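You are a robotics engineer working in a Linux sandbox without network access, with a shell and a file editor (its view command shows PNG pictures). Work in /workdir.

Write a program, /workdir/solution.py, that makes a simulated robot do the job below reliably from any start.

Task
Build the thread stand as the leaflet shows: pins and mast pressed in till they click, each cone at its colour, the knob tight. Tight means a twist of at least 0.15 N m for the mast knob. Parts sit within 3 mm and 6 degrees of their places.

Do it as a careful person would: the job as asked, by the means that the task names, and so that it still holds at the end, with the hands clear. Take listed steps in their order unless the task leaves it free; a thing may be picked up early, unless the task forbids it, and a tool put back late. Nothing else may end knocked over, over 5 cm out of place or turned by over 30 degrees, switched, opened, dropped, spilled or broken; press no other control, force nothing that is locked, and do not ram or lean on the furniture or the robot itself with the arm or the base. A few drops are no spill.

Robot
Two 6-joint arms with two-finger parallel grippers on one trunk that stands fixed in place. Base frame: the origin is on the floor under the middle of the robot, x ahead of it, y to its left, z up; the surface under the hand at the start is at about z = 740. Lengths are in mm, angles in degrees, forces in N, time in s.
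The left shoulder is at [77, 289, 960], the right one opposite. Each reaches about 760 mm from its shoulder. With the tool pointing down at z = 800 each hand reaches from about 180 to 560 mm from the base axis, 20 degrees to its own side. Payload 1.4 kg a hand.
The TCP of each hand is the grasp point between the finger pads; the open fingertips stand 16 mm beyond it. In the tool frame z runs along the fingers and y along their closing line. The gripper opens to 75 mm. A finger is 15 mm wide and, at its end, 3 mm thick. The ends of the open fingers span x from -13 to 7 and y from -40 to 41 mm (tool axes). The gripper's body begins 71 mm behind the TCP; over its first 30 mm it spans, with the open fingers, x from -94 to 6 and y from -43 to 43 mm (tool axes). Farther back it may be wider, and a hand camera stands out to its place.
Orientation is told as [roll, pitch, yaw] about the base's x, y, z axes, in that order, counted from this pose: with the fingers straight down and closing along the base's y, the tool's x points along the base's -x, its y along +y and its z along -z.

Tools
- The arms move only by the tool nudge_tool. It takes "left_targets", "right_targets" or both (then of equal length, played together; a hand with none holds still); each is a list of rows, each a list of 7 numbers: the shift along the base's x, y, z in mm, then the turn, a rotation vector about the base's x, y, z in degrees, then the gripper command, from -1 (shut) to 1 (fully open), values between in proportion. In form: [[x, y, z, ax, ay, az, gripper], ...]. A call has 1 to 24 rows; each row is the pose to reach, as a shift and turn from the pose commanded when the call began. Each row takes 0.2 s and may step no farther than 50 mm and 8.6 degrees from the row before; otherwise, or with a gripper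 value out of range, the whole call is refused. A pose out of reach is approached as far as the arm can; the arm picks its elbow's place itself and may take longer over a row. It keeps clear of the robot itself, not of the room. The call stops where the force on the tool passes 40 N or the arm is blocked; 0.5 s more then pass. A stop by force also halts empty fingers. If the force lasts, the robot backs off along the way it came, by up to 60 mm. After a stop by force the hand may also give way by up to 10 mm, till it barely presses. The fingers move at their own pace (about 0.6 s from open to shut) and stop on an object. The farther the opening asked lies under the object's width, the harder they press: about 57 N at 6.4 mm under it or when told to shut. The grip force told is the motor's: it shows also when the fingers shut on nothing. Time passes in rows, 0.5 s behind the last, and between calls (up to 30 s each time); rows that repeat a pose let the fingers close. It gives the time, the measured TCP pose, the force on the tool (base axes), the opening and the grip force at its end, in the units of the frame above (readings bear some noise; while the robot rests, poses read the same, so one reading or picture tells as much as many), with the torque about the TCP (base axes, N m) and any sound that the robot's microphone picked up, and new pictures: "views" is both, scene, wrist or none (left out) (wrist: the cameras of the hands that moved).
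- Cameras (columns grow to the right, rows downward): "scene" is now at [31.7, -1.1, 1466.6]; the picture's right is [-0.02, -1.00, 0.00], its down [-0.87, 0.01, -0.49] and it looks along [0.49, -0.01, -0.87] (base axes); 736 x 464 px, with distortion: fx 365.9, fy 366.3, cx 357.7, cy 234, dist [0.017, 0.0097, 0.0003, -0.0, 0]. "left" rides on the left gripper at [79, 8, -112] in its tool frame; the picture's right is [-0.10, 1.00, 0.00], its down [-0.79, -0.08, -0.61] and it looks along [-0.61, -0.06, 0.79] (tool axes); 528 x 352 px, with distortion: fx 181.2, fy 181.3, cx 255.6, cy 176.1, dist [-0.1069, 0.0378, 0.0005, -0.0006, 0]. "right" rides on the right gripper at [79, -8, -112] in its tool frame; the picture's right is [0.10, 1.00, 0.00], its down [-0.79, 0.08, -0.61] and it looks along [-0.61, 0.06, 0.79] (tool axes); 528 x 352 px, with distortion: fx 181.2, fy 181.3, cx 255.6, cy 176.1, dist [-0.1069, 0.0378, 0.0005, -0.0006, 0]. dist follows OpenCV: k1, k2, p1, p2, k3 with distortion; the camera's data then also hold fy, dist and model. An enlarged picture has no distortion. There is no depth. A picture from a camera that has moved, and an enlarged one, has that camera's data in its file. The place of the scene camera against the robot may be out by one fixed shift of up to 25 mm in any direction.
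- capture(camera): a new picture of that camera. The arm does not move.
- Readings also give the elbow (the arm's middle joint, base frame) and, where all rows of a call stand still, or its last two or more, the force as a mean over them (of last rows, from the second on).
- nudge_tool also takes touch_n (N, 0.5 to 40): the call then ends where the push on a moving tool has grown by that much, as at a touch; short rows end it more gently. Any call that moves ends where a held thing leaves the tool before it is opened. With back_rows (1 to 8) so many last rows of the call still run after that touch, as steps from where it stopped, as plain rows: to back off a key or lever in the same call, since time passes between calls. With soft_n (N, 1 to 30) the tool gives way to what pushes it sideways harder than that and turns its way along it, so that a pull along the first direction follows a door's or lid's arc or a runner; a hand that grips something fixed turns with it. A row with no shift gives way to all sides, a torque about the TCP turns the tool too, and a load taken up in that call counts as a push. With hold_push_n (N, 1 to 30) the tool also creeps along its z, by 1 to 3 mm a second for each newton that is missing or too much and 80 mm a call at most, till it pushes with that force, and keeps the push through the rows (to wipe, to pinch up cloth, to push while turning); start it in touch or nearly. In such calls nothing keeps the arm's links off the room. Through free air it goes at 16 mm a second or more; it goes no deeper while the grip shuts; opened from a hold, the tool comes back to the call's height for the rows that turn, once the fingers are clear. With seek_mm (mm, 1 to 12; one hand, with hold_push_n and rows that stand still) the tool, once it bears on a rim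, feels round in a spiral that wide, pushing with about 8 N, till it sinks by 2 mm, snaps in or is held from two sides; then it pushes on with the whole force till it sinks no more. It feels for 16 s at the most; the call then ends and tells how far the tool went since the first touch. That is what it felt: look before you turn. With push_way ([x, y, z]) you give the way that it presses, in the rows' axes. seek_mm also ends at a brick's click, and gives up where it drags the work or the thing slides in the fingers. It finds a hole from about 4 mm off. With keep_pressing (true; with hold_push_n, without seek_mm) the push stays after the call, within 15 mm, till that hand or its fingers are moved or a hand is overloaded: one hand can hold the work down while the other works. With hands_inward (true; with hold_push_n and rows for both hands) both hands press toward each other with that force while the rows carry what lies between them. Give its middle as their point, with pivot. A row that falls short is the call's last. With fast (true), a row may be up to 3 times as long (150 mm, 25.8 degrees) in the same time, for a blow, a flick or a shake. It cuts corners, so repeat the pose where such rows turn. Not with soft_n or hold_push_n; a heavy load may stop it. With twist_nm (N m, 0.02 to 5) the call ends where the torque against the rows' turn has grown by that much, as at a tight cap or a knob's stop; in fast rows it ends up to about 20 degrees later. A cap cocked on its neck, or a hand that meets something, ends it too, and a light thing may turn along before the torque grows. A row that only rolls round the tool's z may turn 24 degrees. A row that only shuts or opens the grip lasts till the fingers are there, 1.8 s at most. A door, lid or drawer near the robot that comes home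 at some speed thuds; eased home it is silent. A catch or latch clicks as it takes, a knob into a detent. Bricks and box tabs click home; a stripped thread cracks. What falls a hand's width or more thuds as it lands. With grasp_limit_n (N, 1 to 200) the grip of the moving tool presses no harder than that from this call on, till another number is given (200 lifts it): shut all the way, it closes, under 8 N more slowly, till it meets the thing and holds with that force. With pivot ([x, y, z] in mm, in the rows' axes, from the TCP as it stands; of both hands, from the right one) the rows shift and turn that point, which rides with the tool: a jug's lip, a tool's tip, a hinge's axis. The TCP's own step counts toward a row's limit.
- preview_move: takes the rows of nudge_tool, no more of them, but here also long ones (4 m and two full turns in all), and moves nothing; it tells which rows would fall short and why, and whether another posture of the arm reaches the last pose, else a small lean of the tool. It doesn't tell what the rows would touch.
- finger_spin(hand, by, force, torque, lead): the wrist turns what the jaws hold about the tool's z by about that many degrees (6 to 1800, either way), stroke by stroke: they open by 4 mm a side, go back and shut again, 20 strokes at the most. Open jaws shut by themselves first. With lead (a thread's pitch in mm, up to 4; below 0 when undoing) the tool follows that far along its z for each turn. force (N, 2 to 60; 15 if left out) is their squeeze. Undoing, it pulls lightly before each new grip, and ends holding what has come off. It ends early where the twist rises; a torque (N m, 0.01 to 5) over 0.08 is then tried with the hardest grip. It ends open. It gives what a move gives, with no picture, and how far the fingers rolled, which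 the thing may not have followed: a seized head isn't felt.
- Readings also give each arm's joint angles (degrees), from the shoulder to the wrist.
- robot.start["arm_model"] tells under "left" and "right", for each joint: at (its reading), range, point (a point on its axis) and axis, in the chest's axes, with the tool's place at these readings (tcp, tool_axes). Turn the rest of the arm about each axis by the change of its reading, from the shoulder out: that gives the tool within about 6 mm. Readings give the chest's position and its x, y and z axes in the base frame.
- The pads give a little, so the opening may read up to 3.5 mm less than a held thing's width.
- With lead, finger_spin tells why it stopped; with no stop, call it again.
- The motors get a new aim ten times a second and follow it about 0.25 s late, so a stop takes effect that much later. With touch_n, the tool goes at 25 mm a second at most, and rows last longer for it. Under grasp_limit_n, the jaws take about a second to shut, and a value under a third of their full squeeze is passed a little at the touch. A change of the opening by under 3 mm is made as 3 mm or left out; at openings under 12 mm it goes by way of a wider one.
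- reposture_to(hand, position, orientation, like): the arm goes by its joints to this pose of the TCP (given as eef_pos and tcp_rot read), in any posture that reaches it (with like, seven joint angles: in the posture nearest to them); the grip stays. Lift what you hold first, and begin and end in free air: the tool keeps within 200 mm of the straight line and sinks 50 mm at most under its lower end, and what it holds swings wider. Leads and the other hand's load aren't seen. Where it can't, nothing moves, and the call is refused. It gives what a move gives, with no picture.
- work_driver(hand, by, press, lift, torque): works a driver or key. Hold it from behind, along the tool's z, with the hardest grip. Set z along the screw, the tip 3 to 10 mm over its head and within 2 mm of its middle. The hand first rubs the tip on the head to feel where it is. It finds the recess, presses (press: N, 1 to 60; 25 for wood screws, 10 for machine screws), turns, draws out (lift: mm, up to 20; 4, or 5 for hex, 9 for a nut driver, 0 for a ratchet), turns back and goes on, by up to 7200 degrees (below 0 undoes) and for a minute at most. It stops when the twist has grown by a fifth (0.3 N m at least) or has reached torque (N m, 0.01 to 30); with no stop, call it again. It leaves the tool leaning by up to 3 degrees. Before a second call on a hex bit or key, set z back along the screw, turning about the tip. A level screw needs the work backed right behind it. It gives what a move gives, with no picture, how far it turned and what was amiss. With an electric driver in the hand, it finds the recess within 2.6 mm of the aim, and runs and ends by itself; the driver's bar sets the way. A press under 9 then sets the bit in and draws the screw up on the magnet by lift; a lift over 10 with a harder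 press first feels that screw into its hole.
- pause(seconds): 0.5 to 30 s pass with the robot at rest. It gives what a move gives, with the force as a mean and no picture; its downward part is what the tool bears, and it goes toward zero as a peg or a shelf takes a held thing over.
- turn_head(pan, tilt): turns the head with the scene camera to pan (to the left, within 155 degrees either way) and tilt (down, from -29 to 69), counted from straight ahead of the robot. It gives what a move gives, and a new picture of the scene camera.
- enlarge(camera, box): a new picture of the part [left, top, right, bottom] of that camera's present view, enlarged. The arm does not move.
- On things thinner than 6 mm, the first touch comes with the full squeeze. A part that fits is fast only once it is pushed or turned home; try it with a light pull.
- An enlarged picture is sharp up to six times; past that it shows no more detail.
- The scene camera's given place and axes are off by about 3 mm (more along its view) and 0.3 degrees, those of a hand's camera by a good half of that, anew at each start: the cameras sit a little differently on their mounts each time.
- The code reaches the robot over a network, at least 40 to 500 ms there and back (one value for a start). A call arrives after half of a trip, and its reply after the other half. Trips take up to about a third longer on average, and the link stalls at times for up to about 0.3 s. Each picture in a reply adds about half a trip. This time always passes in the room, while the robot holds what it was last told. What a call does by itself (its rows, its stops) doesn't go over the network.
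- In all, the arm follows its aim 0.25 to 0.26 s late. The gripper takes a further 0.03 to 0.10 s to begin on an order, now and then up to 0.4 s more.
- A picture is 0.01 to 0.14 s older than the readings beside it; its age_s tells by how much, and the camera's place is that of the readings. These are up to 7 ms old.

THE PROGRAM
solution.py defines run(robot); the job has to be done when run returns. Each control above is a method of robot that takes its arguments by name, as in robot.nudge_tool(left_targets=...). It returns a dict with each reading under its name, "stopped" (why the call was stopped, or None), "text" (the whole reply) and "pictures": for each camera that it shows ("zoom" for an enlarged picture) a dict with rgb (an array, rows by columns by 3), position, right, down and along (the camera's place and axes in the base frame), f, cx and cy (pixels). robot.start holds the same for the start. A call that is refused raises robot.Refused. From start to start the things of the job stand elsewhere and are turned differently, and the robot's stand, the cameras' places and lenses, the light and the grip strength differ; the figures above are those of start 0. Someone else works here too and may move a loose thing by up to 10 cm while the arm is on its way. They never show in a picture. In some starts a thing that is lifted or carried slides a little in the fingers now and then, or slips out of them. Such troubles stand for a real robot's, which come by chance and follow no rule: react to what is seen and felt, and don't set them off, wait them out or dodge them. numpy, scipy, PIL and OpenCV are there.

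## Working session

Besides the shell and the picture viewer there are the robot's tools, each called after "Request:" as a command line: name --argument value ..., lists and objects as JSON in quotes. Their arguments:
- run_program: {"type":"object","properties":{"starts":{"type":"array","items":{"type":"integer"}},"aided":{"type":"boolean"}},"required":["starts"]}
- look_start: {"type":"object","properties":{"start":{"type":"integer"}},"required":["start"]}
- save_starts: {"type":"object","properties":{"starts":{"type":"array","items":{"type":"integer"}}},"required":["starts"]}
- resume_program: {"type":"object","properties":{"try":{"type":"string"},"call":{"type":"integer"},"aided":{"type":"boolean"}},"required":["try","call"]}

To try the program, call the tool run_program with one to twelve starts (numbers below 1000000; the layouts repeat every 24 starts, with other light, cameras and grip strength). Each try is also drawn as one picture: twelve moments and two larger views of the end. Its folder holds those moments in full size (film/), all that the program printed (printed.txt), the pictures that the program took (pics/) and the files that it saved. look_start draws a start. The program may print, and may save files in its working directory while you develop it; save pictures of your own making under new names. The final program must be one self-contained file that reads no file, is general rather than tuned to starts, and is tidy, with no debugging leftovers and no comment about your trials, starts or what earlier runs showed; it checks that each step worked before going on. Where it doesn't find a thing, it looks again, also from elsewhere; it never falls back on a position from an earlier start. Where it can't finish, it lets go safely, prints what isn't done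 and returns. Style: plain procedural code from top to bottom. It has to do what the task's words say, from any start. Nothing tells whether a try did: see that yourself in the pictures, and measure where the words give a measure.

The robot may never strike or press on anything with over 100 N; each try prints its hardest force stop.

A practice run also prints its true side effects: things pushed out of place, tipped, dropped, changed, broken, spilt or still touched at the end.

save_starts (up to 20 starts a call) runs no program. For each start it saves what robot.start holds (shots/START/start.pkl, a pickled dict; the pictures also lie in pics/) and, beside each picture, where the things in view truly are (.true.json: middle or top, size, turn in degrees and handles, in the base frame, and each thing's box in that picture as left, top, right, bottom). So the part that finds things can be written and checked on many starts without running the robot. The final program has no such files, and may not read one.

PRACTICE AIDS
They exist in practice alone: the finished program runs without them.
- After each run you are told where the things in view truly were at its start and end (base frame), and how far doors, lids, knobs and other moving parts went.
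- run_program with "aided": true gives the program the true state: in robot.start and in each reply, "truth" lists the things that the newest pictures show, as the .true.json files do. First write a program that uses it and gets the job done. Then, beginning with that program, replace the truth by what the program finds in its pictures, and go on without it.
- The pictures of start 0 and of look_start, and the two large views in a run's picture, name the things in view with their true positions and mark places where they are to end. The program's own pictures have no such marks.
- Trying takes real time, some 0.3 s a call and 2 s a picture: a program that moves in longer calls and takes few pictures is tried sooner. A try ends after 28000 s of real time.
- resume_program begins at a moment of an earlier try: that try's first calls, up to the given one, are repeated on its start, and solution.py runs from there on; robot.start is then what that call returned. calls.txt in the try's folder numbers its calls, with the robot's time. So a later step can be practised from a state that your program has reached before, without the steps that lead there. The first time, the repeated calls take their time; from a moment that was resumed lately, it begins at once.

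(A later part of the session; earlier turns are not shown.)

```bash
cd /workdir/dev; cat src/85_survey.py src/88_knob.py src/90_job.py
```

```text
# ---------------------------------------------------------------- keeping track of the parts

SURE = .68


def find(view, thing, first=False):
    """Searches a view for a thing; steel parts are likelier to stand than to lie."""
    kind = thing['kind']
    lift = PEDESTAL if kind in ('disc', 'bar') and not thing.get('handled') else 0.
    score = search(view, thing, (STANDING,), lift) if kind in STEEL else 0.
    if score < SURE and not (first and kind in STEEL):
        standing = thing['pose']
        lying = search(view, thing, RESTS[kind][kind in STEEL:], lift)
        thing['pose'], score = (thing['pose'], lying) if lying >= score else (standing, score)
    note('found', thing, view, score)  #DEV
    return score


def inspect(thing):
    """Checks a thing's pose in a close-up of the head camera, and makes it exact."""
    view = close_up('scene', hull_of(thing), 40)
    steady = thing['kind'] in STEEL and is_upright(thing)
    spread = (1, 1, 1, 1, 1, 1) if steady else resting_spread(thing, 2.)
    pose, share = fit_thing(thing, [view], spread, 3.5)
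    fitted = dict(thing, pose=pose)
    before, thing['pose'] = thing['pose'], pose
    score = (evidence(view, thing) or 0) + .4 * (share - .8) - .4 * (1 - ends_agree(view, fitted))
    note('say', 'inspect', tint_of(thing), score, share, difference(pose, before))  #DEV
    note('view', 'inspect', view, [thing])  #DEV
    if score < SURE:
        again = find(view, thing)
        if again < score + .1:
            thing['pose'] = pose
        score = max(score, again)
    thing.update(view=view, score=score, seen=None)
    if score < .5:
        thing['pose'] = None


def survey(kind):
    """Brings the poses of all loose things up to date, and those of one kind of part exactly."""
    for hand in HANDS:
        park(hand)
    view = close_up('scene', [on_base(x, y, -20)[0] for x in (-300, 230) for y in (-480, 480)], 0)
    balance(view)
    loose = [thing for thing in S['fixed'] + S['parts'] if thing['kind'] in RESTS and not thing.get('done')]
    for thing in loose:
        if thing['kind'] == kind and thing['pose'] is not None and thing['view'] is None:
            inspect(thing)
        if thing['pose'] is not None and thing['seen'] and (evidence(view, thing) or 0) < .7 * thing['seen'] - .05:
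            note('say', 'lost', tint_of(thing), thing['seen'], evidence(view, thing))  #DEV
            thing['pose'] = None
    for thing in loose:
        if thing['pose'] is None:
            score = find(enlarged('scene') if thing['kind'] == 'leaflet' else view, thing, thing['kind'] != kind)
            thing.update(score=score, view=None)
            if thing['kind'] == kind and thing['pose'] is not None:
                inspect(thing)
    for thing in loose:
        thing['seen'] = thing['pose'] and evidence(view, thing)
    note('view', 'survey', view, loose)  #DEV


def lookout(hand, spot):
    """A pose from which a hand's camera sees a spot well clear of the fingers."""
    eye, axes = S[hand]['mount']
    ray = unit(axes @ [0, -.5, 1])
    poses = []
    for tilt, height in itertools.product(range(-15, 41, 5), (990, 1030, 1070)):
        turned = leaning(heading(spot - shoulder(hand)), tilt)
        sight = turned @ ray
        poses.append((spot + sight * (height - spot[2]) / sight[2] - turned @ eye, turned))
    return within_reach(hand, max(poses, key=lambda pose: min(reach_margin(hand, pose), 25) + 30 * -(pose[1] @ ray)[2]))


def hunt(thing):
    """Looks for a thing with the hand cameras, first where the head camera saw something like it."""
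    spots = [on_base(x, y, MAT - DECK)[0] for y in (-130, -390, 130, 390) for x in (110, -50, -200)]
    if thing['pose'] is not None:
        spots.insert(0, middle_of(thing))
    for spot in spots:
        hand = min(HANDS, key=lambda side: length(spot - shoulder(side)))
        park(other(hand))
        travel(hand, lookout(hand, spot))
        locate(hand)
        if find(close_up(hand, spot, 110), thing) > .52:
            view = close_up(hand, hull_of(thing), 40)
            thing.update(score=find(view, thing), view=view, seen=None)
            note('view', 'hunt', view, [thing])  #DEV
            if thing['score'] > .6:
                thing['score'] = 1.
                return
    raise Trouble(f'a {thing["kind"]} is not to be found')


# ---------------------------------------------------------------- the knob

KNOB_SEAT, KNOB_THREAD, KNOB_WIDTH = 156.3, 5.5, 25.
TIGHT = .3  # N m, twice what is asked


def longest_stroke():
    """The hand that can best turn the seated knob, and the tool's poses along a clockwise stroke."""
    turns = np.array([about_z(yaw) for yaw in range(360, -360, -6)])
    seats = (np.tile(on_base(0, 0, KNOB_SEAT)[0], (len(turns), 1)), turns)
    best = (-np.inf, None, None)
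    for hand, tilt in itertools.product(HANDS, range(0, 46, 5)):
        axes = leaning(0, tilt)
        lowest = (np.vstack(finger_points(0)) @ axes[2]).min()
        depth = (11 - 4.5 + lowest + 2.5 * axes[2, 0]) / axes[2, 2]
        poses = compose(seats, (11 * UP - axes @ [-2.5, 0, depth], axes))
        free = np.minimum(reach_margin(hand, poses), reach_margin(hand, raised(poses, 30))) > 10
        if free.any():
            points, radii = arm_points(hand, (poses[0][free], poses[1][free]), np.full(free.sum(), 40.))
            free[free] = gaps(points, radii, S['fixed'], 20.) > 15
        first, last = max(np.flatnonzero(np.diff(np.r_[0, free, 0])).reshape(-1, 2), key=np.ptp, default=(0, 0))
        spare = max(0, last - first - 26) // 2
        first, last = first + spare, last - spare
        if 6 * (last - first) - tilt > best[0] and last - first > 4:
            best = (6 * (last - first) - tilt, hand, [(poses[0][k], poses[1][k]) for k in range(first, last)])
    if best[1] is None:
        raise Trouble('no hand can turn the knob')
    return best[1:]


def grip_knob(hand, stroke, force):
    """Goes back along a stroke to its start and shuts the fingers; returns whether the knob is between them."""
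    move(hand, *stroke[nearest_of(hand, stroke)::-1], shift=12.)
    locate(hand)
    settle(hand, stroke[0], 1.2)
    set_opening(hand, 0, grasp_limit_n=force)
    note('state', hand, 'shut', stroke[0])  #DEV
    return abs(opening(hand) - KNOB_WIDTH) < 5


def nearest_of(hand, stroke):
    return int(np.argmin([length(difference(tool(hand), pose)[3:]) for pose in stroke]))


def twist(hand):
    return S['reading'][hand + '_ft_torque'][2]


def tighten(hand, stroke, friction):
    """Turns the knob on in small steps till it is tight; the grip would slip before the thread suffers."""
    for pose in stroke[1:9] if grip_knob(hand, stroke, 30) else ():
        drive(hand, [joints_for(hand, pose)[0]])
        note('state', hand, f'tighten {friction}', pose)  #DEV
        if twist(hand) - friction > TIGHT:
            return True
    return False


def screw(height):
    """Screws the knob down from a height, stroke by stroke; returns whether it came tight.

    The poses of a stroke lie 6 degrees apart, and the thread's pitch is 1 mm.
    """
    hand, seated = longest_stroke()
    S[hand]['grip'] = grip_for(KNOB_WIDTH + 2 * SPARE)
    for end in (seated[-1], seated[0]):
        travel(hand, raised(end, height + 28))
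        locate(hand)
    frictions, tight = [], False
    for _ in range(int(60 * (height + 3) / (len(seated) - 1)) + 4):
        stroke = [raised(pose, max(height, 0) - k / 40) for k, pose in enumerate(seated)]
        if not grip_knob(hand, stroke, SQUEEZE['knob']):
            break
        stopped = move(hand, *stroke[1:], twist_nm=.25)
        height -= nearest_of(hand, stroke) / 60
        note('state', hand, f'stroke {height:.1f}', stroke[nearest_of(hand, stroke)])  #DEV
        if height > 1 and not stopped:
            frictions.append(twist(hand))
        elif height < -1 or stopped:
            set_opening(hand, KNOB_WIDTH + 2 * SPARE)
            tight = tighten(hand, stroke, max(np.median(frictions or [.1]), 0))
        if tight:
            break
        set_opening(hand, KNOB_WIDTH + 2 * SPARE)
    set_opening(hand, KNOB_WIDTH + 2 * SPARE, grasp_limit_n=200)
    move(hand, within_reach(hand, raised(tool(hand), 30)), shift=10.)
    park(hand)
    return tight


def knob_height(knob):
    """How far above its seat the head camera sees the knob; None if it is not on the mast."""
    view = close_up('scene', on_base(0, 0, KNOB_SEAT + 12)[0], 50)
    best = (.5, None)
    for height in (0, 2, 4, 6):
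        knob['pose'] = on_base(0, 0, KNOB_SEAT + height)
        knob['pose'], share = fit_thing(knob, [view], (.3, 1, 2, .3, .3, .1), 2.5)
        score = (evidence(view, knob) or 0) + .4 * (share - .8)
        note('say', 'knob height', knob['pose'][0] - on_base(0, 0, KNOB_SEAT)[0], score, share)  #DEV
        if score > best[0]:
            best = (score, knob['pose'][0][2] - DECK - KNOB_SEAT)
    knob['pose'] = None if best[1] is None else on_base(0, 0, KNOB_SEAT + best[1])
    return best[1]


# ---------------------------------------------------------------- the job

def is_at(thing, goal):
    if thing['pose'] is None or thing['score'] < .5 or not is_upright(thing):
        return False
    miss = thing['pose'][0] - goal[0]
    return length(miss[:2]) < 6 and abs(miss[2]) < 7 and (thing['kind'] not in STEEL or thing.get('fast', False))


def recover(step):
    """After something went wrong, puts back what the hand still holds and leaves it in free air."""
    hand, thing = step['hand'], step['thing']
    try:
        if S[hand]['holds'] is not None:
            check_hold(hand)
            put(dict(step, give=step['take'], place=step['from'], last=False))
            return
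    except Trouble:
        if holds_something(hand):
            lower(hand, within_reach(hand, raised(tool(hand), ground(tool(hand)[0]) + 20 - tool(hand)[0][2])))
            thing['pose'] = held_pose(hand)
    let_go(hand)


def let_go(hand):
    """Opens the fingers where they are and takes them up."""
    S[hand]['holds'] = None
    set_opening(hand, opening(hand) + 12, grasp_limit_n=200)
    move(hand, within_reach(hand, raised(tool(hand), 50)), shift=16.)


def choose(parts, goals):
    """The cheapest next move; goals that are listed first are preferred."""
    best, limit = None, np.inf
    for rank, (colour, goal) in enumerate(goals):
        for thing in sorted(parts, key=lambda part: not is_upright(part)):
            if thing.get('colour') == colour and (colour or rank == 0 or best is None):
                step = plan(thing, goal, limit - 1.5 * rank)
                if step is not None:
                    best, limit = step, step['cost'] + 1.5 * rank
    return best


def assemble(kind, goals):
    """Brings parts of a kind to their goals, each of which is a colour (or None) and a pose."""
    goals = list(goals)
    for _ in range(5 * len(goals) + 5):
        survey(kind)
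        parts = [part for part in S['parts'] if part['kind'] == kind and not part.get('done')]
        for thing, (colour, goal) in itertools.product(parts, goals):
            if thing.get('colour') == colour and is_at(thing, goal):
                thing['done'] = True
                goals = [entry for entry in goals if entry[1] is not goal]
                note('say', 'DONE', tint_of(thing), thing['pose'][0] - goal[0])  #DEV
        if not goals:
            return
        parts = [part for part in parts if not part.get('done')]
        step = choose([part for part in parts if part['pose'] is not None and part['score'] > SURE], goals)
        if step is None:
            hunt(min(parts, key=lambda part: part['score'] > SURE))
            continue
        thing = step['thing']
        note('plan', step)  #DEV
        try:
            take(step)
            put(step)
        except (Trouble, S['robot'].Refused) as trouble:
            note('say', 'TROUBLE', trouble)  #DEV
            recover(step)
        thing.update(view=None, seen=None, handled=True)
    raise Trouble(f'a {kind} is not in its place')


def begin(robot):
    S.clear()
    S.update(robot=robot, reading=robot.start, fixed=[], parts=[], grey={}, heard='')
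    S['robot'] = Spy(robot)  #DEV
    start_arms()
    S['fixed'].append(dict(kind='plate', pose=((shoulder('left') + shoulder('right')) / 2 - [58, 0, 217], EYE3)))
    for hand in HANDS:
        place, axes = tool(hand)
        move(hand, (np.r_[place[0] - 20, place[1], 1005], axes))
        park(hand)
    find_base()
    S['fixed'] += [dict(kind=kind) for kind in FIXTURES]
    S['parts'] = [dict(kind='cone', colour=colour) for colour in COLOURS]
    S['parts'] += [dict(kind=kind) for kind in ['knob', 'bar'] + ['disc'] * 4 + ['mast'] + ['pin'] * 4 + ['holder'] * 4]
    for thing in S['fixed'][-3:] + S['parts']:
        thing.update(pose=None, view=None, seen=None, score=0.)
    survey(None)
    for hand in HANDS:
        calibrate(hand)


def fasten_knob():
    knob = next(part for part in S['parts'] if part['kind'] == 'knob')
    height = None
    for _ in range(4):
        if height is None:
            knob['done'] = False
            assemble('knob', [(None, on_base(0, 0, KNOB_SEAT + KNOB_THREAD))])
            height = KNOB_THREAD
        tight = screw(height)
        height = knob_height(knob)
        if tight and height is not None and height < 2:
            return
    raise Trouble('the knob does not come tight')


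def check_stand():
    """Looks once more at the parts that show."""
    for part in S['parts']:
        if part['kind'] in ('cone', 'bar'):
            before = part['pose']
            inspect(part)
            if not is_at(part, before):
                raise Trouble(f'a {part["kind"]} is no longer in its place')


def run(robot):
    left = ['pins', 'felt discs', 'holders', 'cones', 'mast', 'guide bar', 'knob', 'last check']
    try:
        begin(robot)
        holes = [on_base(0, y) for y in PIN_HOLES]
        felt = height_of('disc')
        for kind, goals in (('pin', [(None, raised(hole, -SOCKET)) for hole in holes]),
                            ('disc', [(None, hole) for hole in holes[::-1]]),
                            ('holder', [(None, raised(hole, felt)) for hole in holes]),
                            ('cone', [(colour, raised(hole, felt)) for colour, hole in zip(S['labels'], holes)][::-1]),
                            ('mast', [(None, on_base(0, 0, -SOCKET))]),
                            ('bar', [(None, on_base(0, 0, KNOB_SEAT - height_of('bar')))])):
            assemble(kind, goals)
            left.pop(0)
        fasten_knob()
        left.pop(0)
        check_stand()
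        print('The thread stand is built.')
    except (Trouble, robot.Refused) as trouble:
        for hand in HANDS:
            if S[hand]['holds'] is not None:
                let_go(hand)
        print(f'Stopped: {trouble}. Not done: {", ".join(left)}.')
        note('say', 'STOPPED', trouble, left)  #DEV
```

```bash
cd /workdir/dev; ls; cat h4.py; cat off.py; cat ed.py; cat build.sh; cat lg.sh seg.sh
```

```text
a.png
b.png
base0.py
build.sh
cal.pkl
d1.py
d2.py
d3.py
d4.py
d5.py
d6.py
e1.py
e2.py
e3.py
e4.py
ed.py
edge0.py
f1.py
f2.py
f3.py
f4.py
g1.py
g2.py
h1.py
h2.py
h3.py
h4.py
h5.py
k1.py
k2.py
k3.py
kin0.py
lg.sh
m0.png
m1.png
m2.png
m3.png
meas.py
mock.py
mont.py
off.py
p1.py
q.py
seg.sh
src
src_020
t1.py
t2.py
t3.py
t4.py
t5.py
t6.py
t7.py
t8.py
t9.py
tab.py
v.py
x0.py
x1.py
x2.py
x3.py
x4.py
x5.py
x6.py
x_common.py
from off import *
import time
def log(*a): pass
def note(*a): pass
import off; off.note=note
G=off.__dict__
def held_fit(v,t,hand):
    place,axes=tool(hand); pads=place+7*axes[:,2]
    pace=min(7.5,160/size_of(t['kind']))
    starts=[(pads+turn(k*pace*axes[:,1])@(t['pose'][0]-pads),turn(k*pace*axes[:,1])@t['pose'][1]) for k in range(-8,9)]
    slides=np.array([(x,0,z) for x in range(-14,15,2) for z in range(-14,15,2)])@axes.T
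    return refit(t,[v],(),starts,slides,(2,1,2,.7,3,.7),(place,axes))
ims=[];R={}
fs=[f for r in sys.argv[1:] for f in sorted(glob.glob(f'/workdir/runs/020_start{r}/*_held.pkl'))]
for f in fs:
    v,t=restore(f); hand=v['camera']; t0=time.time(); p0=t['pose']
    p1,s1=fit_thing(t,[v],(2,1,2,.7,4,.7),4.,tool(hand)); s2=held_fit(v,t,hand); T=inverse(tool(hand))
    d=difference(compose(T,t['pose']),compose(T,p1)); R.setdefault(t['kind'],[]).append((s1,s2,time.time()-t0))
    if length(d[:3])>2.5 or abs(d[4])>4 or s2<.55:
        print(f[18:-9],t['kind'],round(s1,2),round(s2,2),d,difference(compose(T,t['pose']),compose(T,p0)))
        im=draw(v,drawn(t,v,p1),drawn(t,v)); cv2.putText(im,f[23:-9],(3,20),0,.7,(0,255,255),2); ims.append(im)
for k,r in R.items(): print(k,np.percentile(r,[0,10,50],axis=0).T.round(2).tolist())
if ims: mont(ims[:20],5,'a.png',.6)
"""offline harness: from off import *"""
import sys,glob,pickle,os
sys.path.insert(0,'/workdir/dev')
from mont import mont
for f in ['/workdir/dev/src/10_head.py','/workdir/dev/src/05_dev.py']+sorted(glob.glob('/workdir/dev/src/[2-9]*.py')):
    exec(compile(open(f).read(),f,'exec'))
def log(*a): print(*a)
class Fake:
    def __init__(s,start): s.start=start
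def load_start(n):
    st=pickle.load(open(f'/workdir/shots/{n%24}/start.pkl','rb'))
    S.clear(); S.update(robot=Fake(st),reading=st,fixed=[],parts=[],head_error=np.zeros(6)); start_arms(); return st
def survey(n):
    load_start(n); d=pickle.load(open(f'/workdir/runs/006_start{n}/survey.pkl','rb'))
    b=[t for t in d['truth'] if t['name']=='thread guide bar'][0]['centre']; S['true_base']=(np.array([b[0]+170,b[1]-10,769.]),EYE3)
    S['head']=d['scene']; vs=[view_of(p,'scene') for p in d['tiles']+d['close']]
    whole=view_of(d['scene'],'scene')
    S['base']=spot_base(whole); fit_base([whole],(10,10,3,15,.1,.1),(7,5,4,3,2,2))
    for v in vs: v['pose']=displaced(camera_pose(v),S['head_error'])
    S['labels']=('yellow','green','red','blue')
    sh=fit_base(vs[:8],(5,5,1,8,.25,.25),(8,6,4,3,2,1.5),S['labels'])
    for v in vs+[whole]: v['pose']=displaced(camera_pose(v),S['head_error'])
    S['marks']=placed(base_edges(S['labels']),S['base'])
    S['fixed']=[dict(kind='mat',pose=on_base(-70,0,TABLE-DECK)),dict(kind='cleats',pose=on_base(-9.5,0,MAT-DECK)),dict(kind='base',pose=on_base(-9.5,0,MAT-DECK))]
    return d,vs,whole
def from_truth(p): return compose(compose(S['base'],inverse(S['true_base'])),(np.array(p,float),EYE3))
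def draw(view,*sets,box=None,k=1):
    im=np.ascontiguousarray(view['rgb'][:,:,::-1]); o=np.zeros(2)
    if box is not None:
        px=project(view,box); o=np.maximum(px.min(0)-12,0).astype(int); e=(px.max(0)+12).astype(int); im=im[o[1]:e[1],o[0]:e[0]]
        k=min(520/im.shape[0],600/im.shape[1])
    im=cv2.resize(im,None,fx=k,fy=k,interpolation=cv2.INTER_CUBIC)
    for i,e in enumerate(sets):
        for p in project(view,e[:,:3]): cv2.circle(im,tuple(np.round(np.clip((p-o+.5)*k-.5,-999,9999)).astype(int)),1,[(255,0,255),(0,255,0),(0,0,255)][i%3],-1)
    return im
def revive(v):
    v=dict(v); v['image']=cv2.GaussianBlur(v['rgb'].astype(np.float32)/255,(0,0),.6); return v
def over(n):
    load_start(n); d=pickle.load(open(f'/workdir/runs/011_start{n}/over.pkl','rb')); S.update(d['S']); S['grey']={}
    d['whole']=revive(d['whole']); d['over']=revive(d['over']); d['close']=[(t,revive(v)) for t,v in d['close']]; balance(d['over']); return d
def sub(p,*pairs):
    s=open('/workdir/dev/src/'+p).read()
    for a,b in pairs:
        assert s.count(a)==1,(p,a,s.count(a)); s=s.replace(a,b)
    open('/workdir/dev/src/'+p,'w').write(s)
def cut(p,name,new):
    import re
    s=open('/workdir/dev/src/'+p).read(); m=re.search(r'^def '+name+r'\(.*?(?=\n\n\n|\Z)',s,re.S|re.M); assert m,name
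    open('/workdir/dev/src/'+p,'w').write((s[:m.start()]+new.strip('\n')+s[m.end():]).rstrip('\n')+'\n')
#!/bin/bash
# build.sh main.py : dev build;  build.sh final : clean build
cd /workdir/dev
if [ "$1" = final ]; then cat src/[1-9]*.py | grep -v '#DEV' > ../solution.py
else cat src/10_head.py src/05_dev.py $(ls src/[2-9]*.py) "$@" > ../solution.py; fi
python3 -m py_compile ../solution.py; rm -rf ../__pycache__
#!/bin/bash
# lg.sh RUN : short story of a run
grep -E "PLAN|TROUBLE|DONE|STOPPED|lost|FAILED|SAYS.*(passed|left the|slip|thud|crack|blocked|heard: [^s])|knob height" /workdir/runs/$1/log.txt | sed -E 's/ margin [0-9-]+ J \[[^]]*\]//g; s/==== PLAN/P/; s/ grip \[[^]]*\]//; s/ cpu.*//; s/say //; s/  +/ /g; s/SAYS nudge_tool //' | cut -c1-${2:-170}
#!/bin/bash
# seg.sh RUN lo hi [width]
awk -v lo=$2 -v hi=$3 '{n=substr($1,2)+0} n>=lo && n<=hi' /workdir/runs/$1/log.txt | grep -v -E "^\S+ \S+ +(lead|travel)|None \| stops so far" | sed -E 's/ +/ /g; s/stops so far.*//; s/\[ /[/g; s/ \]/]/g; s/; the commanded pose[^|]*//; s/SAYS nudge_tool //; s/the force on the tool changed by as much as was asked/TOUCH/; s/ \((left|right) hand\)//; s/ T \[[^]]*\]//; s/ at \[[^]]*\]//; s/ (left|right) / /' | cut -c1-${4:-170}
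```

```bash
cd /workdir/dev; cat mock.py; cat d5.py; ls ../runs | tail -30
```

```text
"""perfect-kinematics mock: exercises planning and motion code without pictures"""
import p1, off
from p1 import *
G=off.__dict__
class Mock:
    Refused=Exception
    def __init__(s): s.cmd={h:reading(h) for h in HANDS}; s.r=dict(S['reading']); s.rows=0; s.calls=0; s.low=99
    def nudge_tool(s,views=None,**kw):
        h='left' if 'left_targets' in kw else 'right'; rows=np.array(kw[h+'_targets']); assert 1<=len(rows)<=24
        prev=s.cmd[h]
        for row in rows:
            p=displaced(s.cmd[h],row[:6]); d=difference(p,prev); assert length(d[:3])<=50 and length(d[3:])<=8.6,d; prev=p
            m=reach_margin(h,p)
            if m<-5 and m<s.low: s.low=m; print('    out of reach',h,p[0],m,joints_for(h,p))
        s.cmd[h]=p; R=p[1]@DOWN; s.rows+=len(rows); s.calls+=1
        s.r[h+'_eef_pos']=p[0]; s.r[h+'_tcp_rot']=np.degrees([np.arctan2(R[2,1],R[2,2]),-np.arcsin(R[2,0]),np.arctan2(R[1,0],R[0,0])])
        w=37.5*(rows[-1][6]+1); s.r[h+'_gripper_width']=w if w>0 else S['w']-1
        s.r.update(stopped=None,text='heard: snap'); return dict(s.r)
def nt(what,*a):
    if what=='travel' and (a[3]<0 or V): print('    travel',*a)
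    if what=='say' and a[0]=='TROUBLE': print('   ',*a)
    if what=='plan': S['w']=a[0]['width']; print('  ',tint_of(a[0]['thing']),desc(a[0]),end='\n' if V else '')
def sv(kind):
    for h in HANDS: park(h)
def hunt_(t): raise Trouble('hunt '+t['kind'])
G.update(find_mount=lambda *a:None,note=nt,locate=lambda h:dict(located=True),balance=lambda v:S['grey'].update(left=1,right=1),close_up=lambda *a:None,fit_thing=lambda t,*a:(t['pose'],1),evidence=lambda *a:1,survey=sv,hunt=hunt_,JOINT_PLAY=np.zeros(6))
V='v' in sys.argv
if __name__=='__main__':
  for n in [int(a) for a in sys.argv[1:] if a!='v']:
    world(n); S.update(grey={},heard=''); S['robot']=m=Mock(); print('==',n); t0=time.time()
    for t in S['parts']: t.update(score=1,view=None)
    for h in HANDS: park(h); calibrate(h)
    try:
        assemble('pin',[(None,on_base(0,y,-12)) for y in PIN_HOLES])
        assemble('disc',[(None,on_base(0,y,0)) for y in PIN_HOLES[::-1]])
        assemble('holder',[(None,on_base(0,y,4.8)) for y in PIN_HOLES])
        assemble('cone',[(c,on_base(0,y,4.8)) for c,y in zip(S['labels'],PIN_HOLES)][::-1])
        assemble('mast',[(None,on_base(0,0,-12))]); assemble('bar',[(None,on_base(0,0,148.3))]); assemble('knob',[(None,on_base(0,0,161.8))])
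    except Trouble as e: print('TROUBLE',e)
    print('\n  rows',m.rows,'calls',m.calls,'cpu',round(time.time()-t0))
from off import *
import time
ims=[]
def desc(p,T,sc):
    k=p['kind']
    if not sc: return f'{tint_of(p)[:3]} LOST'
    m=middle_of(p); t,c=min(T,key=lambda e:length(e[1]-m)); tl=round(np.degrees(np.arccos(p['pose'][1][2,2])))
    if k=='pin': c=min([on_base(55,-212.5-45*j,23)[0] for j in range(4)],key=lambda c:length(c-m)); t=dict(name='pin',tilt=0)
    if k=='mast': c=on_base(-190,-310,70.2)[0]; t=dict(name='mast',tilt=0)
    return f"{tint_of(p)[:3]} {sc:.2f} "+(f"e{length(m-c):.0f}"+(' TILT' if abs(tl-t['tilt'])>5 else '') if k in t['name'] else f't{tl}')
for n in map(int,sys.argv[1:]):
    d=over(n); V=d['over']
    S['fixed']+=[dict(kind=k,pose=None) for k in FIXTURES]
    S['parts']=[dict(kind='cone',colour=c,pose=None) for c in COLOURS]+[dict(kind=k,pose=None) for k in ['knob','bar']+['disc']*4+['mast']+['pin']*4+['holder']*4]
    T=[(t,from_truth(t['centre'])[0]) for t in d['truth']]; E=[]; o=[]; t0=time.time()
    for p in S['fixed'][3:]+S['parts']:
        k=p['kind']
        sc=search(d['whole'] if k=='leaflet' else V,p,(STANDING,) if k in STEEL else None,PEDESTAL if k in('disc','bar') else 0)
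        o.append(desc(p,T,sc))
    print(n,round(time.time()-t0),'s;',', '.join(o)); o=[]
    for t,v in d['close']:
        if isinstance(t,dict):
            k=t['name'].split()[-1]; ps=[p for p in S['parts'] if p['kind']==k and tint_of(p) in t['name']]
            p=min(ps,key=lambda p:length(middle_of(p)-from_truth(t['centre'])[0]) if p['pose'] else 30)
        else: p=[p for p in S['parts'] if p['kind']==t.rstrip('s')][0]; k=p['kind']
        sc=search(v,p,(STANDING,) if k in STEEL else None); o.append(desc(p,T,sc))
        if sc and (k=='knob' or sc<.8): e=placed(outline(p,v['pose'][0],3),p['pose']); ims.append(draw(v,e,box=e[:,:3]))
    print('    close:',', '.join(o))
mont(ims,7,'a.png',.4)
006_start7
007_start10
007_start27
007_start7
008_start5
009_start5
010_start10
010_start5
011_start1
011_start14
011_start15
011_start17
011_start19
011_start20
011_start21
011_start7
012_start13
013_start13
014_start13
015_start13
016_start13
017_start13
018_start13
019_start13
020_start19
020_start20
020_start37
020_start4
020_start7
020_start8
```

View /workdir/start0/pics/000_scene.png

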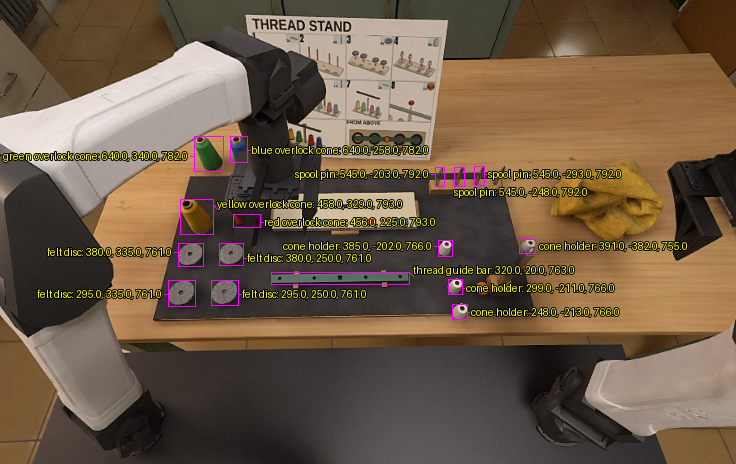

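```bash
cd /workdir/dev; for r in 37 7 4; do echo "=== $r"; ./lg.sh 020_start$r 150 | grep -v DONE | head -60; done
```

```text
=== 37
[40 57s] P pin left 7.82 from [ 55. -213. -18.] up to [ 0. 122. -12.] last tilt 45 > tilt 45
[74 107s] P pin right 7.35 from [ 54. -348. -18.] up to [ 0. 52. -12.] last tilt 37 > tilt 38
[157 259s] P pin right 6.95 from [ 55. -303. -18.] up to [ -0. -52. -12.] last tilt 30 > tilt 30
[189 304s] P pin right 6.66 from [ 54. -257. -18.] up to [ -0. -122. -12.] last tilt 23 > tilt 23
[227 356s] P disc left 8.19 from [-109. 326. -10.] up to [ -0. -122. 0.] last tilt 20 > tilt 20
[229 360s] locate left [-0.1 -1. -0.5 0. 0.1 -0. ] 0.19 19 FAILED
[261 402s] P disc left 7.92 from [-109. 241. -10.] up to [ -0. -52. 0.] last tilt 15 > tilt 15
[291 443s] P disc left 8.53 from [-194. 241. -10.] up to [ 0. 52. 0.] last tilt 5 > tilt 5
[319 481s] locate left [-0. -0.8 -0.3 0. 0. -0.1] 0.14 20 FAILED
[351 520s] locate left [ 0.3 -0.2 0.1 -0. -0. 0.1] 0.93 14 FAILED
[361 528s] P disc left 8.16 from [-194. 325. -10.] up to [ 0. 122. 0.] last tilt 10 > tilt 10
[363 531s] locate left [ 0.2 -0.1 -0. 0. -0. 0.1] 0.8 20 FAILED
[389 557s] P holder left 8.57 from [-142. -176. -18.] up to [ 0. 122. 5.] last tilt 23 > tilt 23
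[413 595s] P holder right 8.67 from [ -53. -289. -18.] up to [ 0. 52. 5.] last tilt 38 > tilt 38
[439 634s] P holder right 7.88 from [ -65. -228. -18.] up to [ -0. -52. 5.] last tilt 23 > tilt 23
[464 669s] P holder right 7.81 from [-106. -327. -18.] up to [ -0. -122. 5.] last tilt 15 > tilt 15
[491 700s] P blue left 7.18 from [ 73. 219. -18.] up to [ -0. -122. 5.] last tilt 30 > tilt 30
[520 745s] P red left 7.04 from [-24. 241. -18.] up to [ -0. -52. 5.] last tilt 30 > tilt 30
[531 762s] stopped in row 2 (left hand): the held thing left the tool; the commanded pose is now the measured one | 
[531 763s] TROUBLE the cone did not come up with the fingers
[532 763s] stopped in row 6 (left hand): the force on the tool passed its limit at 43 N (the readings are from after the stop); the commanded pose is 
[537 770s] P red left 7.05 from [-34. 241. -18.] up to [ -0. -52. 5.] last tilt 30 > tilt 30
[565 811s] P green left 6.9 from [102. 361. -18.] up to [ 0. 52. 5.] last tilt 23 > tilt 23
[567 816s] locate left [ 0.5 -0.4 0.2 -0.1 -0.1 0.1] 1.0 19 FAILED
[592 850s] P yellow left 7.06 from [-14. 344. -18.] up to [ 0. 122. 5.] last tilt 30 > tilt 30
[621 887s] P mast right 8.95 from [-191. -310. -18.] up to [ 0. 0. -12.] last tilt 37 > tilt 38
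[681 1030s] TROUBLE the mast does not go into its place
[721 1125s] P mast right 20.1 from [-141. -380. -13.] LYING to [ 0. 0. -12.] last tilt 30 > tilt 60
[724 1136s] locate right [ 0.5 0.7 -0.6 0. -0.1 -0.1] 0.4 24 FAILED
[762 1200s] P bar left 9.84 from [-170. 11. -10.] up to [ 0. 0. 148.] last tilt 20 > tilt 20
[792 1236s] P knob left 9.46 from [-120. -228. -18.] up to [ 0. 0. 162.] last tilt 23 > tilt 23
[805 1258s] stopped in row 6 (left hand): the held thing left the tool; the commanded pose is now the measured one | stops so far: 1, the hardest at 4
[805 1260s] TROUBLE the left hand was stopped on its way: stopped in row 6 (left hand): the held thing left the tool; the commanded pose is now the me
[811 1272s] P knob left 9.61 from [-108. -246. -18.] up to [ 0. 0. 162.] last tilt 30 > tilt 30
[814 1282s] locate left [-0.1 -0.1 -0.1 0. -0. -0. ] 0.41 19 FAILED
[870 1352s] locate left [ 0.2 0.9 0.7 -0.3 0. -0. ] 0.28 49 FAILED
[883 1366s] STOPPED a knob is not to be found ['knob', 'last check']
=== 7
[41 57s] P pin right 8.25 from [ 52. -258. -18.] up to [ 1. 122. -12.] last tilt 52 > tilt 52
[68 109s] locate right [-0. -0. -0.1 -0. 0. -0. ] 0.02 2 FAILED
[83 129s] P pin right 7.33 from [ 53. -213. -18.] up to [ 0. 52. -12.] last tilt 45 > tilt 45
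[116 174s] P pin right 7.15 from [ 53. -303. -18.] up to [ -0. -52. -12.] last tilt 37 > tilt 38
[145 213s] P pin right 6.98 from [ 53. -348. -18.] up to [ -1. -122. -12.] last tilt 37 > tilt 38
[147 218s] locate right [ 0.8 0.2 0.5 0.2 -0.1 -0.1] 0.73 19 FAILED
[180 252s] P disc right 9.18 from [-193. 242. -10.] up to [ -1. -122. 0.] last tilt 35 > tilt 35
[207 294s] P disc left 9.8 from [-108. 241. -10.] up to [ -0. -52. 0.] last tilt 45 > tilt 45
[231 332s] P disc left 9.42 from [-107. 326. -10.] up to [ 0. 52. 0.] last tilt 40 > tilt 40
[259 371s] P disc left 8.13 from [-192. 327. -10.] up to [ 1. 122. 0.] last tilt 30 > tilt 30
[292 409s] P holder left 8.65 from [-125. 36. -18.] up to [ 1. 122. 5.] last tilt 30 > tilt 30
[320 451s] P holder left 9.03 from [-232. -141. -18.] up to [ 0. 52. 5.] last tilt 38 > tilt 38
[347 494s] P holder right 9.59 from [-265. -209. -29.] up to [ -0. -52. 5.] last tilt 38 > tilt 38
[385 544s] P holder right 22.33 from [ -26. -397. -16.] LYING to [-202. 205. -4.] VIA tilt 37 > tilt 37
[387 550s] locate right [ 0.7 0.9 -0.4 0.1 -0.2 -0.1] 1.0 21 FAILED
[423 603s] P holder left 11.07 from [-200. 200. -4.] LYING to [ -1. -122. 5.] last tilt 38 > tilt 60
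[426 608s] TROUBLE the holder is not where it was
[437 625s] P holder left 11.07 from [-201. 200. -4.] LYING to [ -1. -122. 5.] last tilt 38 > tilt 60
[440 630s] TROUBLE the holder is not where it was
[451 648s] P holder left 11.07 from [-200. 200. -4.] LYING to [ -1. -122. 5.] last tilt 38 > tilt 60
[454 652s] TROUBLE the holder is not where it was
[465 670s] P holder left 11.07 from [-201. 199. -4.] LYING to [ -1. -122. 5.] last tilt 38 > tilt 60
[499 715s] P red left 8.35 from [-31. 260. -18.] up to [ -0. -52. 5.] last tilt 53 > tilt 52
[525 756s] P green left 7.64 from [ 87. 346. -18.] up to [ 0. 52. 5.] last tilt 38 > tilt 38
[566 814s] P yellow left 7.22 from [-11. 347. -18.] up to [ 1. 122. 5.] last tilt 38 > tilt 38
[593 853s] P blue left 15.71 from [ 79. 243. -18.] up to [ -1. -122. 5.] last tilt 60 > tilt 60
[604 874s] locate left [-0.2 0. -0.2 0. 0.1 0. ] 0.0 0 FAILED
[607 876s] locate left [-0.1 -0. -0.1 -0. 0. 0. ] 0.0 0 FAILED
[621 896s] P mast right 8.03 from [-192. -309. -18.] up to [ 0. 0. -12.] last tilt 45 > tilt 45
[653 938s] stopped in row 3 (right hand): the force on the tool passed its limit at 41 N (the readings are from after the stop); the commanded pose is
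[680 970s] P bar right 24.14 from [-170. 11. -10.] up to [ 0. 0. 148.] last tilt 31 > tilt 31
[708 1006s] P knob right 10.57 from [-135. -243. -18.] up to [ 0. 0. 162.] last tilt 45 > tilt 45
[1029 1532s] knob height [0. 0.9 0.9] 0.93 0.64
[1029 1532s] knob height [-0. 0.9 0.9] 0.93 0.64
[1029 1532s] knob height [-0. 0.9 1. ] 0.93 0.63
[1029 1532s] knob height [-0. 0.5 4.8] 0.17 0.25
[1039 1548s] stopped in row 11 (right hand): the held thing left the tool; the commanded pose is now the measured one | stops so far: 1, the hardest a
[1050 1570s] knob height [0.1 0.9 0.9] 0.93 0.63
[1050 1570s] knob height [0. 0.9 1. ] 0.93 0.63
[1050 1570s] knob height [-0. 0.9 1. ] 0.93 0.63
[1050 1570s] knob height [ 0. -0.1 7.3] 0.1 0.24
[1055 1570s] STOPPED a bar is no longer in its place ['last check']
=== 4
[40 53s] P pin right 7.59 from [ 53. -213. -18.] up to [ 1. 122. -12.] last tilt 45 > tilt 45
[68 94s] P pin right 7.14 from [ 53. -303. -17.] up to [ 0. 52. -12.] last tilt 37 > tilt 38
[98 134s] P pin right 6.66 from [ 54. -258. -18.] up to [ -0. -52. -12.] last tilt 30 > tilt 30
[130 173s] P pin right 6.64 from [ 53. -348. -18.] up to [ -1. -122. -12.] last tilt 30 > tilt 30
[170 215s] P disc right 9.01 from [-194. 241. -10.] up to [ -1. -122. 0.] last tilt 30 > tilt 30
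[173 226s] locate right [ 1.3 -0.6 -0.8 -0. 0.1 -0. ] 0.68 17 FAILED
[210 270s] P disc left 9.19 from [-109. 241. -10.] up to [ -0. -52. 0.] last tilt 45 > tilt 45
[212 275s] locate left [-0.4 0.2 -0. 0.1 0.1 0. ] 0.41 79 FAILED
[235 306s] P disc left 9.3 from [-108. 326. -10.] up to [ 0. 52. 0.] last tilt 35 > tilt 35
[237 311s] locate left [ 0. -0.1 -0.4 -0. -0. 0.1] 0.28 43 FAILED
[261 342s] P disc left 8.04 from [-193. 326. -10.] up to [ 1. 122. 0.] last tilt 25 > tilt 25
[263 346s] locate left [ 0.2 -0.5 -0.1 -0.1 -0. 0.1] 0.28 52 FAILED
[292 377s] P holder left 8.68 from [-231. -81. -18.] up to [ 1. 122. 5.] last tilt 30 > tilt 30
[299 393s] TROUBLE the holder is not between the fingers
[305 404s] P holder left 9.09 from [-216. -23. -18.] up to [ 1. 122. 5.] last tilt 23 > tilt 23
[332 444s] P holder right 8.66 from [-193. -199. -18.] up to [ 0. 52. 5.] last tilt 30 > tilt 30
[359 482s] P holder right 9.29 from [-133. -345. -18.] up to [ -0. -52. 5.] last tilt 22 > tilt 23
[385 520s] P holder right 10.0 from [-251. -395. -16.] LYING to [ -1. -122. 5.] last tilt 38 > tilt 60
[416 559s] P red left 8.19 from [-17. 209. -18.] up to [ -0. -52. 5.] last tilt 45 > tilt 45
[444 604s] P green left 7.55 from [ 58. 351. -18.] up to [ 0. 52. 5.] last tilt 38 > tilt 38
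[446 611s] locate left [ 0. -0. 0. -0. 0. 0.] 0.0 0 FAILED
[474 647s] P yellow left 7.12 from [ -7. 362. -18.] up to [ 1. 122. 5.] last tilt 30 > tilt 30
[476 654s] locate left [-0.8 -0. -0.4 0.2 0.1 -0.1] 0.31 18 FAILED
[500 686s] P blue left 37.3 from [139. 275. -5.] LYING to [-170. -178. 6.] VIA tilt 59 > tilt 55
[503 696s] locate left [ 0.6 -0.2 0.4 -0. -0. 0. ] 0.17 2 FAILED
[513 712s] locate left [ 0.1 0.1 0.4 0. -0. 0. ] 0.1 6 FAILED
[516 713s] locate left [ 0.1 0.1 0.5 0.1 -0. 0. ] 0.17 11 FAILED
[528 730s] P blue right 9.11 from [-162. -173. 6.] LYING to [ -1. -122. 5.] last tilt 35 > tilt 60
[557 770s] P mast right 7.37 from [-191. -310. -18.] up to [ 0. 0. -12.] last tilt 30 > tilt 30
[593 815s] P bar right 13.62 from [-170. 11. -10.] up to [ 0. 0. 148.] last tilt 50 > tilt 50
[638 867s] P knob right 9.55 from [ -58. -217. -18.] up to [ 0. 0. 162.] last tilt 37 > tilt 38
[775 1100s] knob height [0.1 0.1 2.9] 0.92 0.59
[775 1100s] knob height [0. 0.2 2.9] 0.92 0.6
[775 1100s] knob height [-0. 0.2 3. ] 0.92 0.6
[775 1100s] knob height [-0.1 0.2 3.1] 0.92 0.61
[851 1252s] knob height [0. 0.4 0.5] 0.93 0.64
[851 1252s] knob height [-0. 0.4 0.6] 0.93 0.64
[851 1252s] knob height [-0.1 0.4 0.6] 0.93 0.64
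[851 1252s] knob height [-0.1 0. 1.8] 0.85 0.42
[896 1323s] stopped in row 13 (right hand): the held thing left the tool; the commanded pose is now the measured one | 
[928 1374s] knob height [0. 0.7 0.1] 0.94 0.65
[928 1374s] knob height [-0. 0.7 0.2] 0.94 0.66
[928 1374s] knob height [-0.1 0.7 0.2] 0.94 0.66
[928 1374s] knob height [ 0. -0.3 7.3] 0.16 0.21
[959 1425s] stopped in row 11 (right hand): the held thing left the tool; the commanded pose is now the measured one | 
[984 1464s] knob height [0. 0.8 0.1] 0.93 0.64
[984 1464s] knob height [-0. 0.9 0.2] 0.94 0.65
[984 1464s] knob height [-0.1 0.8 0.2] 0.94 0.64
[984 1464s] knob height [ 0. -0.2 6.8] 0.14 0.19
[984 1464s] STOPPED the knob does not come tight ['knob', 'last check']
```

```bash
cd /workdir/dev; for r in 19 8 20; do echo "=== $r"; ./lg.sh 020_start$r 150 | grep -v DONE | head -60; done
```

```text
=== 19
[40 57s] P pin right 7.19 from [ 56. -213. -18.] up to [ -0. 122. -12.] last tilt 37 > tilt 38
[67 97s] P pin right 6.93 from [ 56. -258. -18.] up to [ -0. 52. -12.] last tilt 30 > tilt 30
[112 173s] P pin right 6.84 from [ 56. -303. -18.] up to [ 0. -52. -12.] last tilt 30 > tilt 30
[154 242s] stopped in row 3 (right hand): the force on the tool passed its limit at 42 N (the readings are from after the stop); the commanded pose is
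[171 262s] stopped in row 2 (right hand): the force on the tool passed its limit at 44 N (the readings are from after the stop); the commanded pose is
[189 284s] stopped in row 2 (right hand): the force on the tool passed its limit at 44 N (the readings are from after the stop); the commanded pose is
[191 287s] TROUBLE the pin does not go into its place
[206 305s] P pin right 6.82 from [ 57. -302. -19.] up to [ 0. -52. -12.] last tilt 30 > tilt 30
[240 363s] P pin right 6.72 from [ 57. -348. -18.] up to [ 0. -122. -12.] last tilt 30 > tilt 30
[272 402s] P disc right 8.65 from [-195. 240. -10.] up to [ 0. -122. 0.] last tilt 25 > tilt 25
[297 443s] P disc right 9.15 from [-110. 240. -10.] up to [ 0. -52. 0.] last tilt 30 > tilt 30
[324 488s] P disc right 9.61 from [-196. 325. -10.] up to [-0. 52. 0.] last tilt 40 > tilt 40
[352 534s] P disc left 8.16 from [-110. 325. -10.] up to [ -0. 122. 0.] last tilt 30 > tilt 30
[354 539s] locate left [ 0.3 -2.4 -1.3 -0. 0. 0. ] 0.32 63 FAILED
[383 572s] P holder right 8.42 from [ -80. -189. -18.] up to [ -0. 122. 5.] last tilt 38 > tilt 38
[411 616s] P holder right 8.03 from [ -86. -369. -18.] up to [-0. 52. 5.] last tilt 30 > tilt 30
[438 658s] P holder right 7.78 from [-229. -41. -18.] up to [ 0. -52. 5.] last tilt 23 > tilt 23
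[466 699s] P holder right 10.07 from [ 78. -389. -29.] up to [ 0. -122. 5.] last tilt 38 > tilt 38
[468 705s] locate right [-0. 0.2 -0.2 0. 0. -0. ] 1.0 16 FAILED
[500 742s] P red right 7.96 from [-16. 219. -18.] up to [ 0. -52. 5.] last tilt 45 > tilt 45
[528 790s] P yellow left 7.17 from [-25. 326. -18.] up to [ -0. 122. 5.] last tilt 38 > tilt 38
[554 830s] P blue right 15.22 from [ 61. 258. -18.] up to [ 0. -122. 5.] last tilt 60 > tilt 60
[557 841s] locate right [-0.4 -0.5 -1.2 -0.2 0. 0. ] 1.0 20 FAILED
[713 1104s] STOPPED a cone is not in its place ['cones', 'mast', 'guide bar', 'knob', 'last check']
=== 8
[40 56s] P pin right 7.17 from [ 55. -258. -18.] up to [ 0. 122. -12.] last tilt 37 > tilt 38
[73 103s] P pin right 6.71 from [ 56. -213. -18.] up to [ 0. 52. -12.] last tilt 30 > tilt 30
[102 144s] P pin right 6.85 from [ 54. -303. -18.] up to [ -0. -52. -12.] last tilt 30 > tilt 30
[133 190s] P pin right 6.67 from [ 54. -348. -18.] up to [ -0. -122. -12.] last tilt 30 > tilt 30
[169 230s] P disc right 8.58 from [-110. 240. -10.] up to [ -0. -122. 0.] last tilt 30 > tilt 30
[198 277s] P disc right 8.64 from [-195. 240. -10.] up to [ -0. -52. 0.] last tilt 20 > tilt 20
[228 325s] P disc right 9.44 from [-195. 325. -10.] up to [ 0. 52. 0.] last tilt 35 > tilt 35
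[231 336s] locate right [ 0.7 -0. -0.2 -0. -0. 0. ] 0.44 11 FAILED
[260 376s] P disc left 8.02 from [-110. 325. -10.] up to [ 0. 122. 0.] last tilt 30 > tilt 30
[262 381s] locate left [ 1.1 -2.2 -0.9 -0.1 0. 0.1] 0.32 58 FAILED
[291 415s] P holder left 8.31 from [-99. -17. -18.] up to [ 0. 122. 5.] last tilt 30 > tilt 30
[320 462s] P holder right 8.08 from [-176. -193. -18.] up to [ 0. 52. 5.] last tilt 30 > tilt 30
[326 474s] TROUBLE the holder is not between the fingers
[331 481s] P holder right 8.16 from [-235. -32. -18.] up to [ 0. 52. 5.] last tilt 30 > tilt 30
[360 524s] P holder right 9.75 from [-176. -259. -18.] up to [ -0. -52. 5.] last tilt 38 > tilt 38
[362 529s] locate right [ 1.3 0.1 -0.6 0.1 -0.1 0. ] 0.8 24 FAILED
[393 572s] P holder right 25.04 from [-257. -286. -16.] LYING to [-188. 229. -4.] VIA tilt 17 > tilt 8
[395 578s] locate right [ 1.4 -0.5 0.6 0. -0.1 -0.1] 0.85 23 FAILED
[426 622s] P holder right 12.72 from [-165. 213. -5.] LYING to [ -0. -52. 5.] last tilt 53 > tilt 45
[439 644s] stopped in row 7 (right hand): the held thing left the tool; the commanded pose is now the measured one | heard: thud
[439 646s] TROUBLE the right hand was stopped on its way: stopped in row 7 (right hand): the held thing left the tool; the commanded pose is now the m
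[445 657s] P holder right 13.02 from [-132. 208. -5.] LYING to [ -0. -52. 5.] last tilt 53 > tilt 45
[490 720s] TROUBLE the holder does not go into its place
[496 730s] locate right [-0. 0.1 -0. -0.1 -0. 0. ] 0.38 59 FAILED
[507 746s] P holder right 13.03 from [-133. 208. -5.] LYING to [ -0. -52. 5.] last tilt 53 > tilt 45
[548 800s] TROUBLE the holder does not go into its place
[554 810s] locate right [-0.1 0.2 0. -0. 0. 0. ] 0.41 57 FAILED
[565 825s] P holder right 12.95 from [-128. 209. -5.] LYING to [ -0. -52. 5.] last tilt 53 > tilt 45
[609 887s] TROUBLE the holder does not go into its place
[615 897s] locate right [ 0. -0.1 0.3 -0.1 0. 0. ] 0.4 59 FAILED
[626 912s] P holder right 12.94 from [-128. 210. -5.] LYING to [ -0. -52. 5.] last tilt 53 > tilt 45
[677 994s] TROUBLE the holder does not go into its place
[692 1016s] P holder right 12.96 from [-127. 209. -5.] LYING to [ -0. -52. 5.] last tilt 53 > tilt 45
[754 1112s] P holder right 13.96 from [-23. -71. 13.] LYING to [ -0. -122. 5.] last tilt 53 > tilt 45
[792 1159s] P red right 8.07 from [-24. 240. -18.] up to [ -0. -52. 5.] last tilt 45 > tilt 45
[795 1172s] locate right [-0.1 -0. -0.1 -0. 0. 0. ] 0.41 14 FAILED
[819 1206s] P green left 7.47 from [ 61. 325. -18.] up to [ 0. 52. 5.] last tilt 37 > tilt 38
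[821 1212s] locate left [ 0.2 -0.7 -0.1 -0.1 0. -0. ] 0.07 5 FAILED
[832 1227s] stopped in row 7 (left hand): the held thing left the tool; the commanded pose is now the measured one | heard: thud
[832 1230s] TROUBLE the left hand was stopped on its way: stopped in row 7 (left hand): the held thing left the tool; the commanded pose is now the me
[838 1238s] P yellow left 7.11 from [-24. 325. -18.] up to [ 0. 122. 5.] last tilt 30 > tilt 30
[840 1244s] locate left [-1.2 -0.9 -0.6 0.1 0.2 -0.1] 0.22 40 FAILED
[868 1282s] P blue right 13.29 from [ 76. 247. -18.] up to [ -0. -122. 5.] last tilt 60 > tilt 60
[871 1294s] locate right [-0.1 0.1 0. 0. 0. -0. ] 0.06 1 FAILED
[942 1383s] locate left [-0.4 -0.8 -0.2 0. 0.1 -0.1] 0.23 36 FAILED
[943 1383s] STOPPED a cone is not to be found ['cones', 'mast', 'guide bar', 'knob', 'last check']
=== 20
[41 57s] P pin right 7.06 from [ 56. -213. -18.] up to [ -1. 122. -12.] last tilt 30 > tilt 30
[52 75s] locate right [ 0.9 -0. -1.8 -0.3 0. 0. ] 0.3 39 FAILED
[55 77s] locate right [-1.3 -0.2 -1.4 -0.1 0.2 0. ] 0.16 22 FAILED
[70 99s] P pin right 6.92 from [ 56. -302. -17.] up to [ -0. 52. -12.] last tilt 30 > tilt 30
[112 172s] P pin right 6.63 from [ 57. -258. -18.] up to [ 0. -52. -12.] last tilt 22 > tilt 23
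[158 285s] TROUBLE the pin does not go into its place
[174 317s] P pin right 6.64 from [ 57. -258. -18.] up to [ 0. -52. -12.] last tilt 22 > tilt 23
[207 368s] P pin right 6.64 from [ 58. -348. -18.] up to [ 1. -122. -12.] last tilt 30 > tilt 30
[243 410s] P disc right 8.58 from [-111. 240. -10.] up to [ 1. -122. 0.] last tilt 30 > tilt 30
[282 460s] P disc right 8.74 from [-196. 239. -10.] up to [ 1. -122. 0.] last tilt 25 > tilt 25
[285 470s] locate right [ 0. 0.1 0.1 0. -0. -0.1] 0.62 13 FAILED
[307 498s] P disc left 9.72 from [-112. 325. -10.] up to [ 0. -52. 0.] last tilt 40 > tilt 40
[309 502s] locate left [ 0.9 -1.1 -1.1 -0.1 -0.1 0. ] 0.33 23 FAILED
[333 536s] P disc left 9.35 from [-197. 324. -10.] up to [-0. 52. 0.] last tilt 25 > tilt 25
[335 540s] locate left [ 0.2 -0.4 -0.6 -0.1 -0. 0. ] 0.43 19 FAILED
[394 609s] locate left [-0.4 -1.1 0. -0. 0.1 -0.1] 0.24 26 FAILED
[397 611s] locate left [-0.7 -1.1 -0. -0. 0. -0.1] 0.13 25 FAILED
[398 611s] STOPPED a disc is not to be found ['felt discs', 'holders', 'cones', 'mast', 'guide bar', 'knob', 'last check']
```

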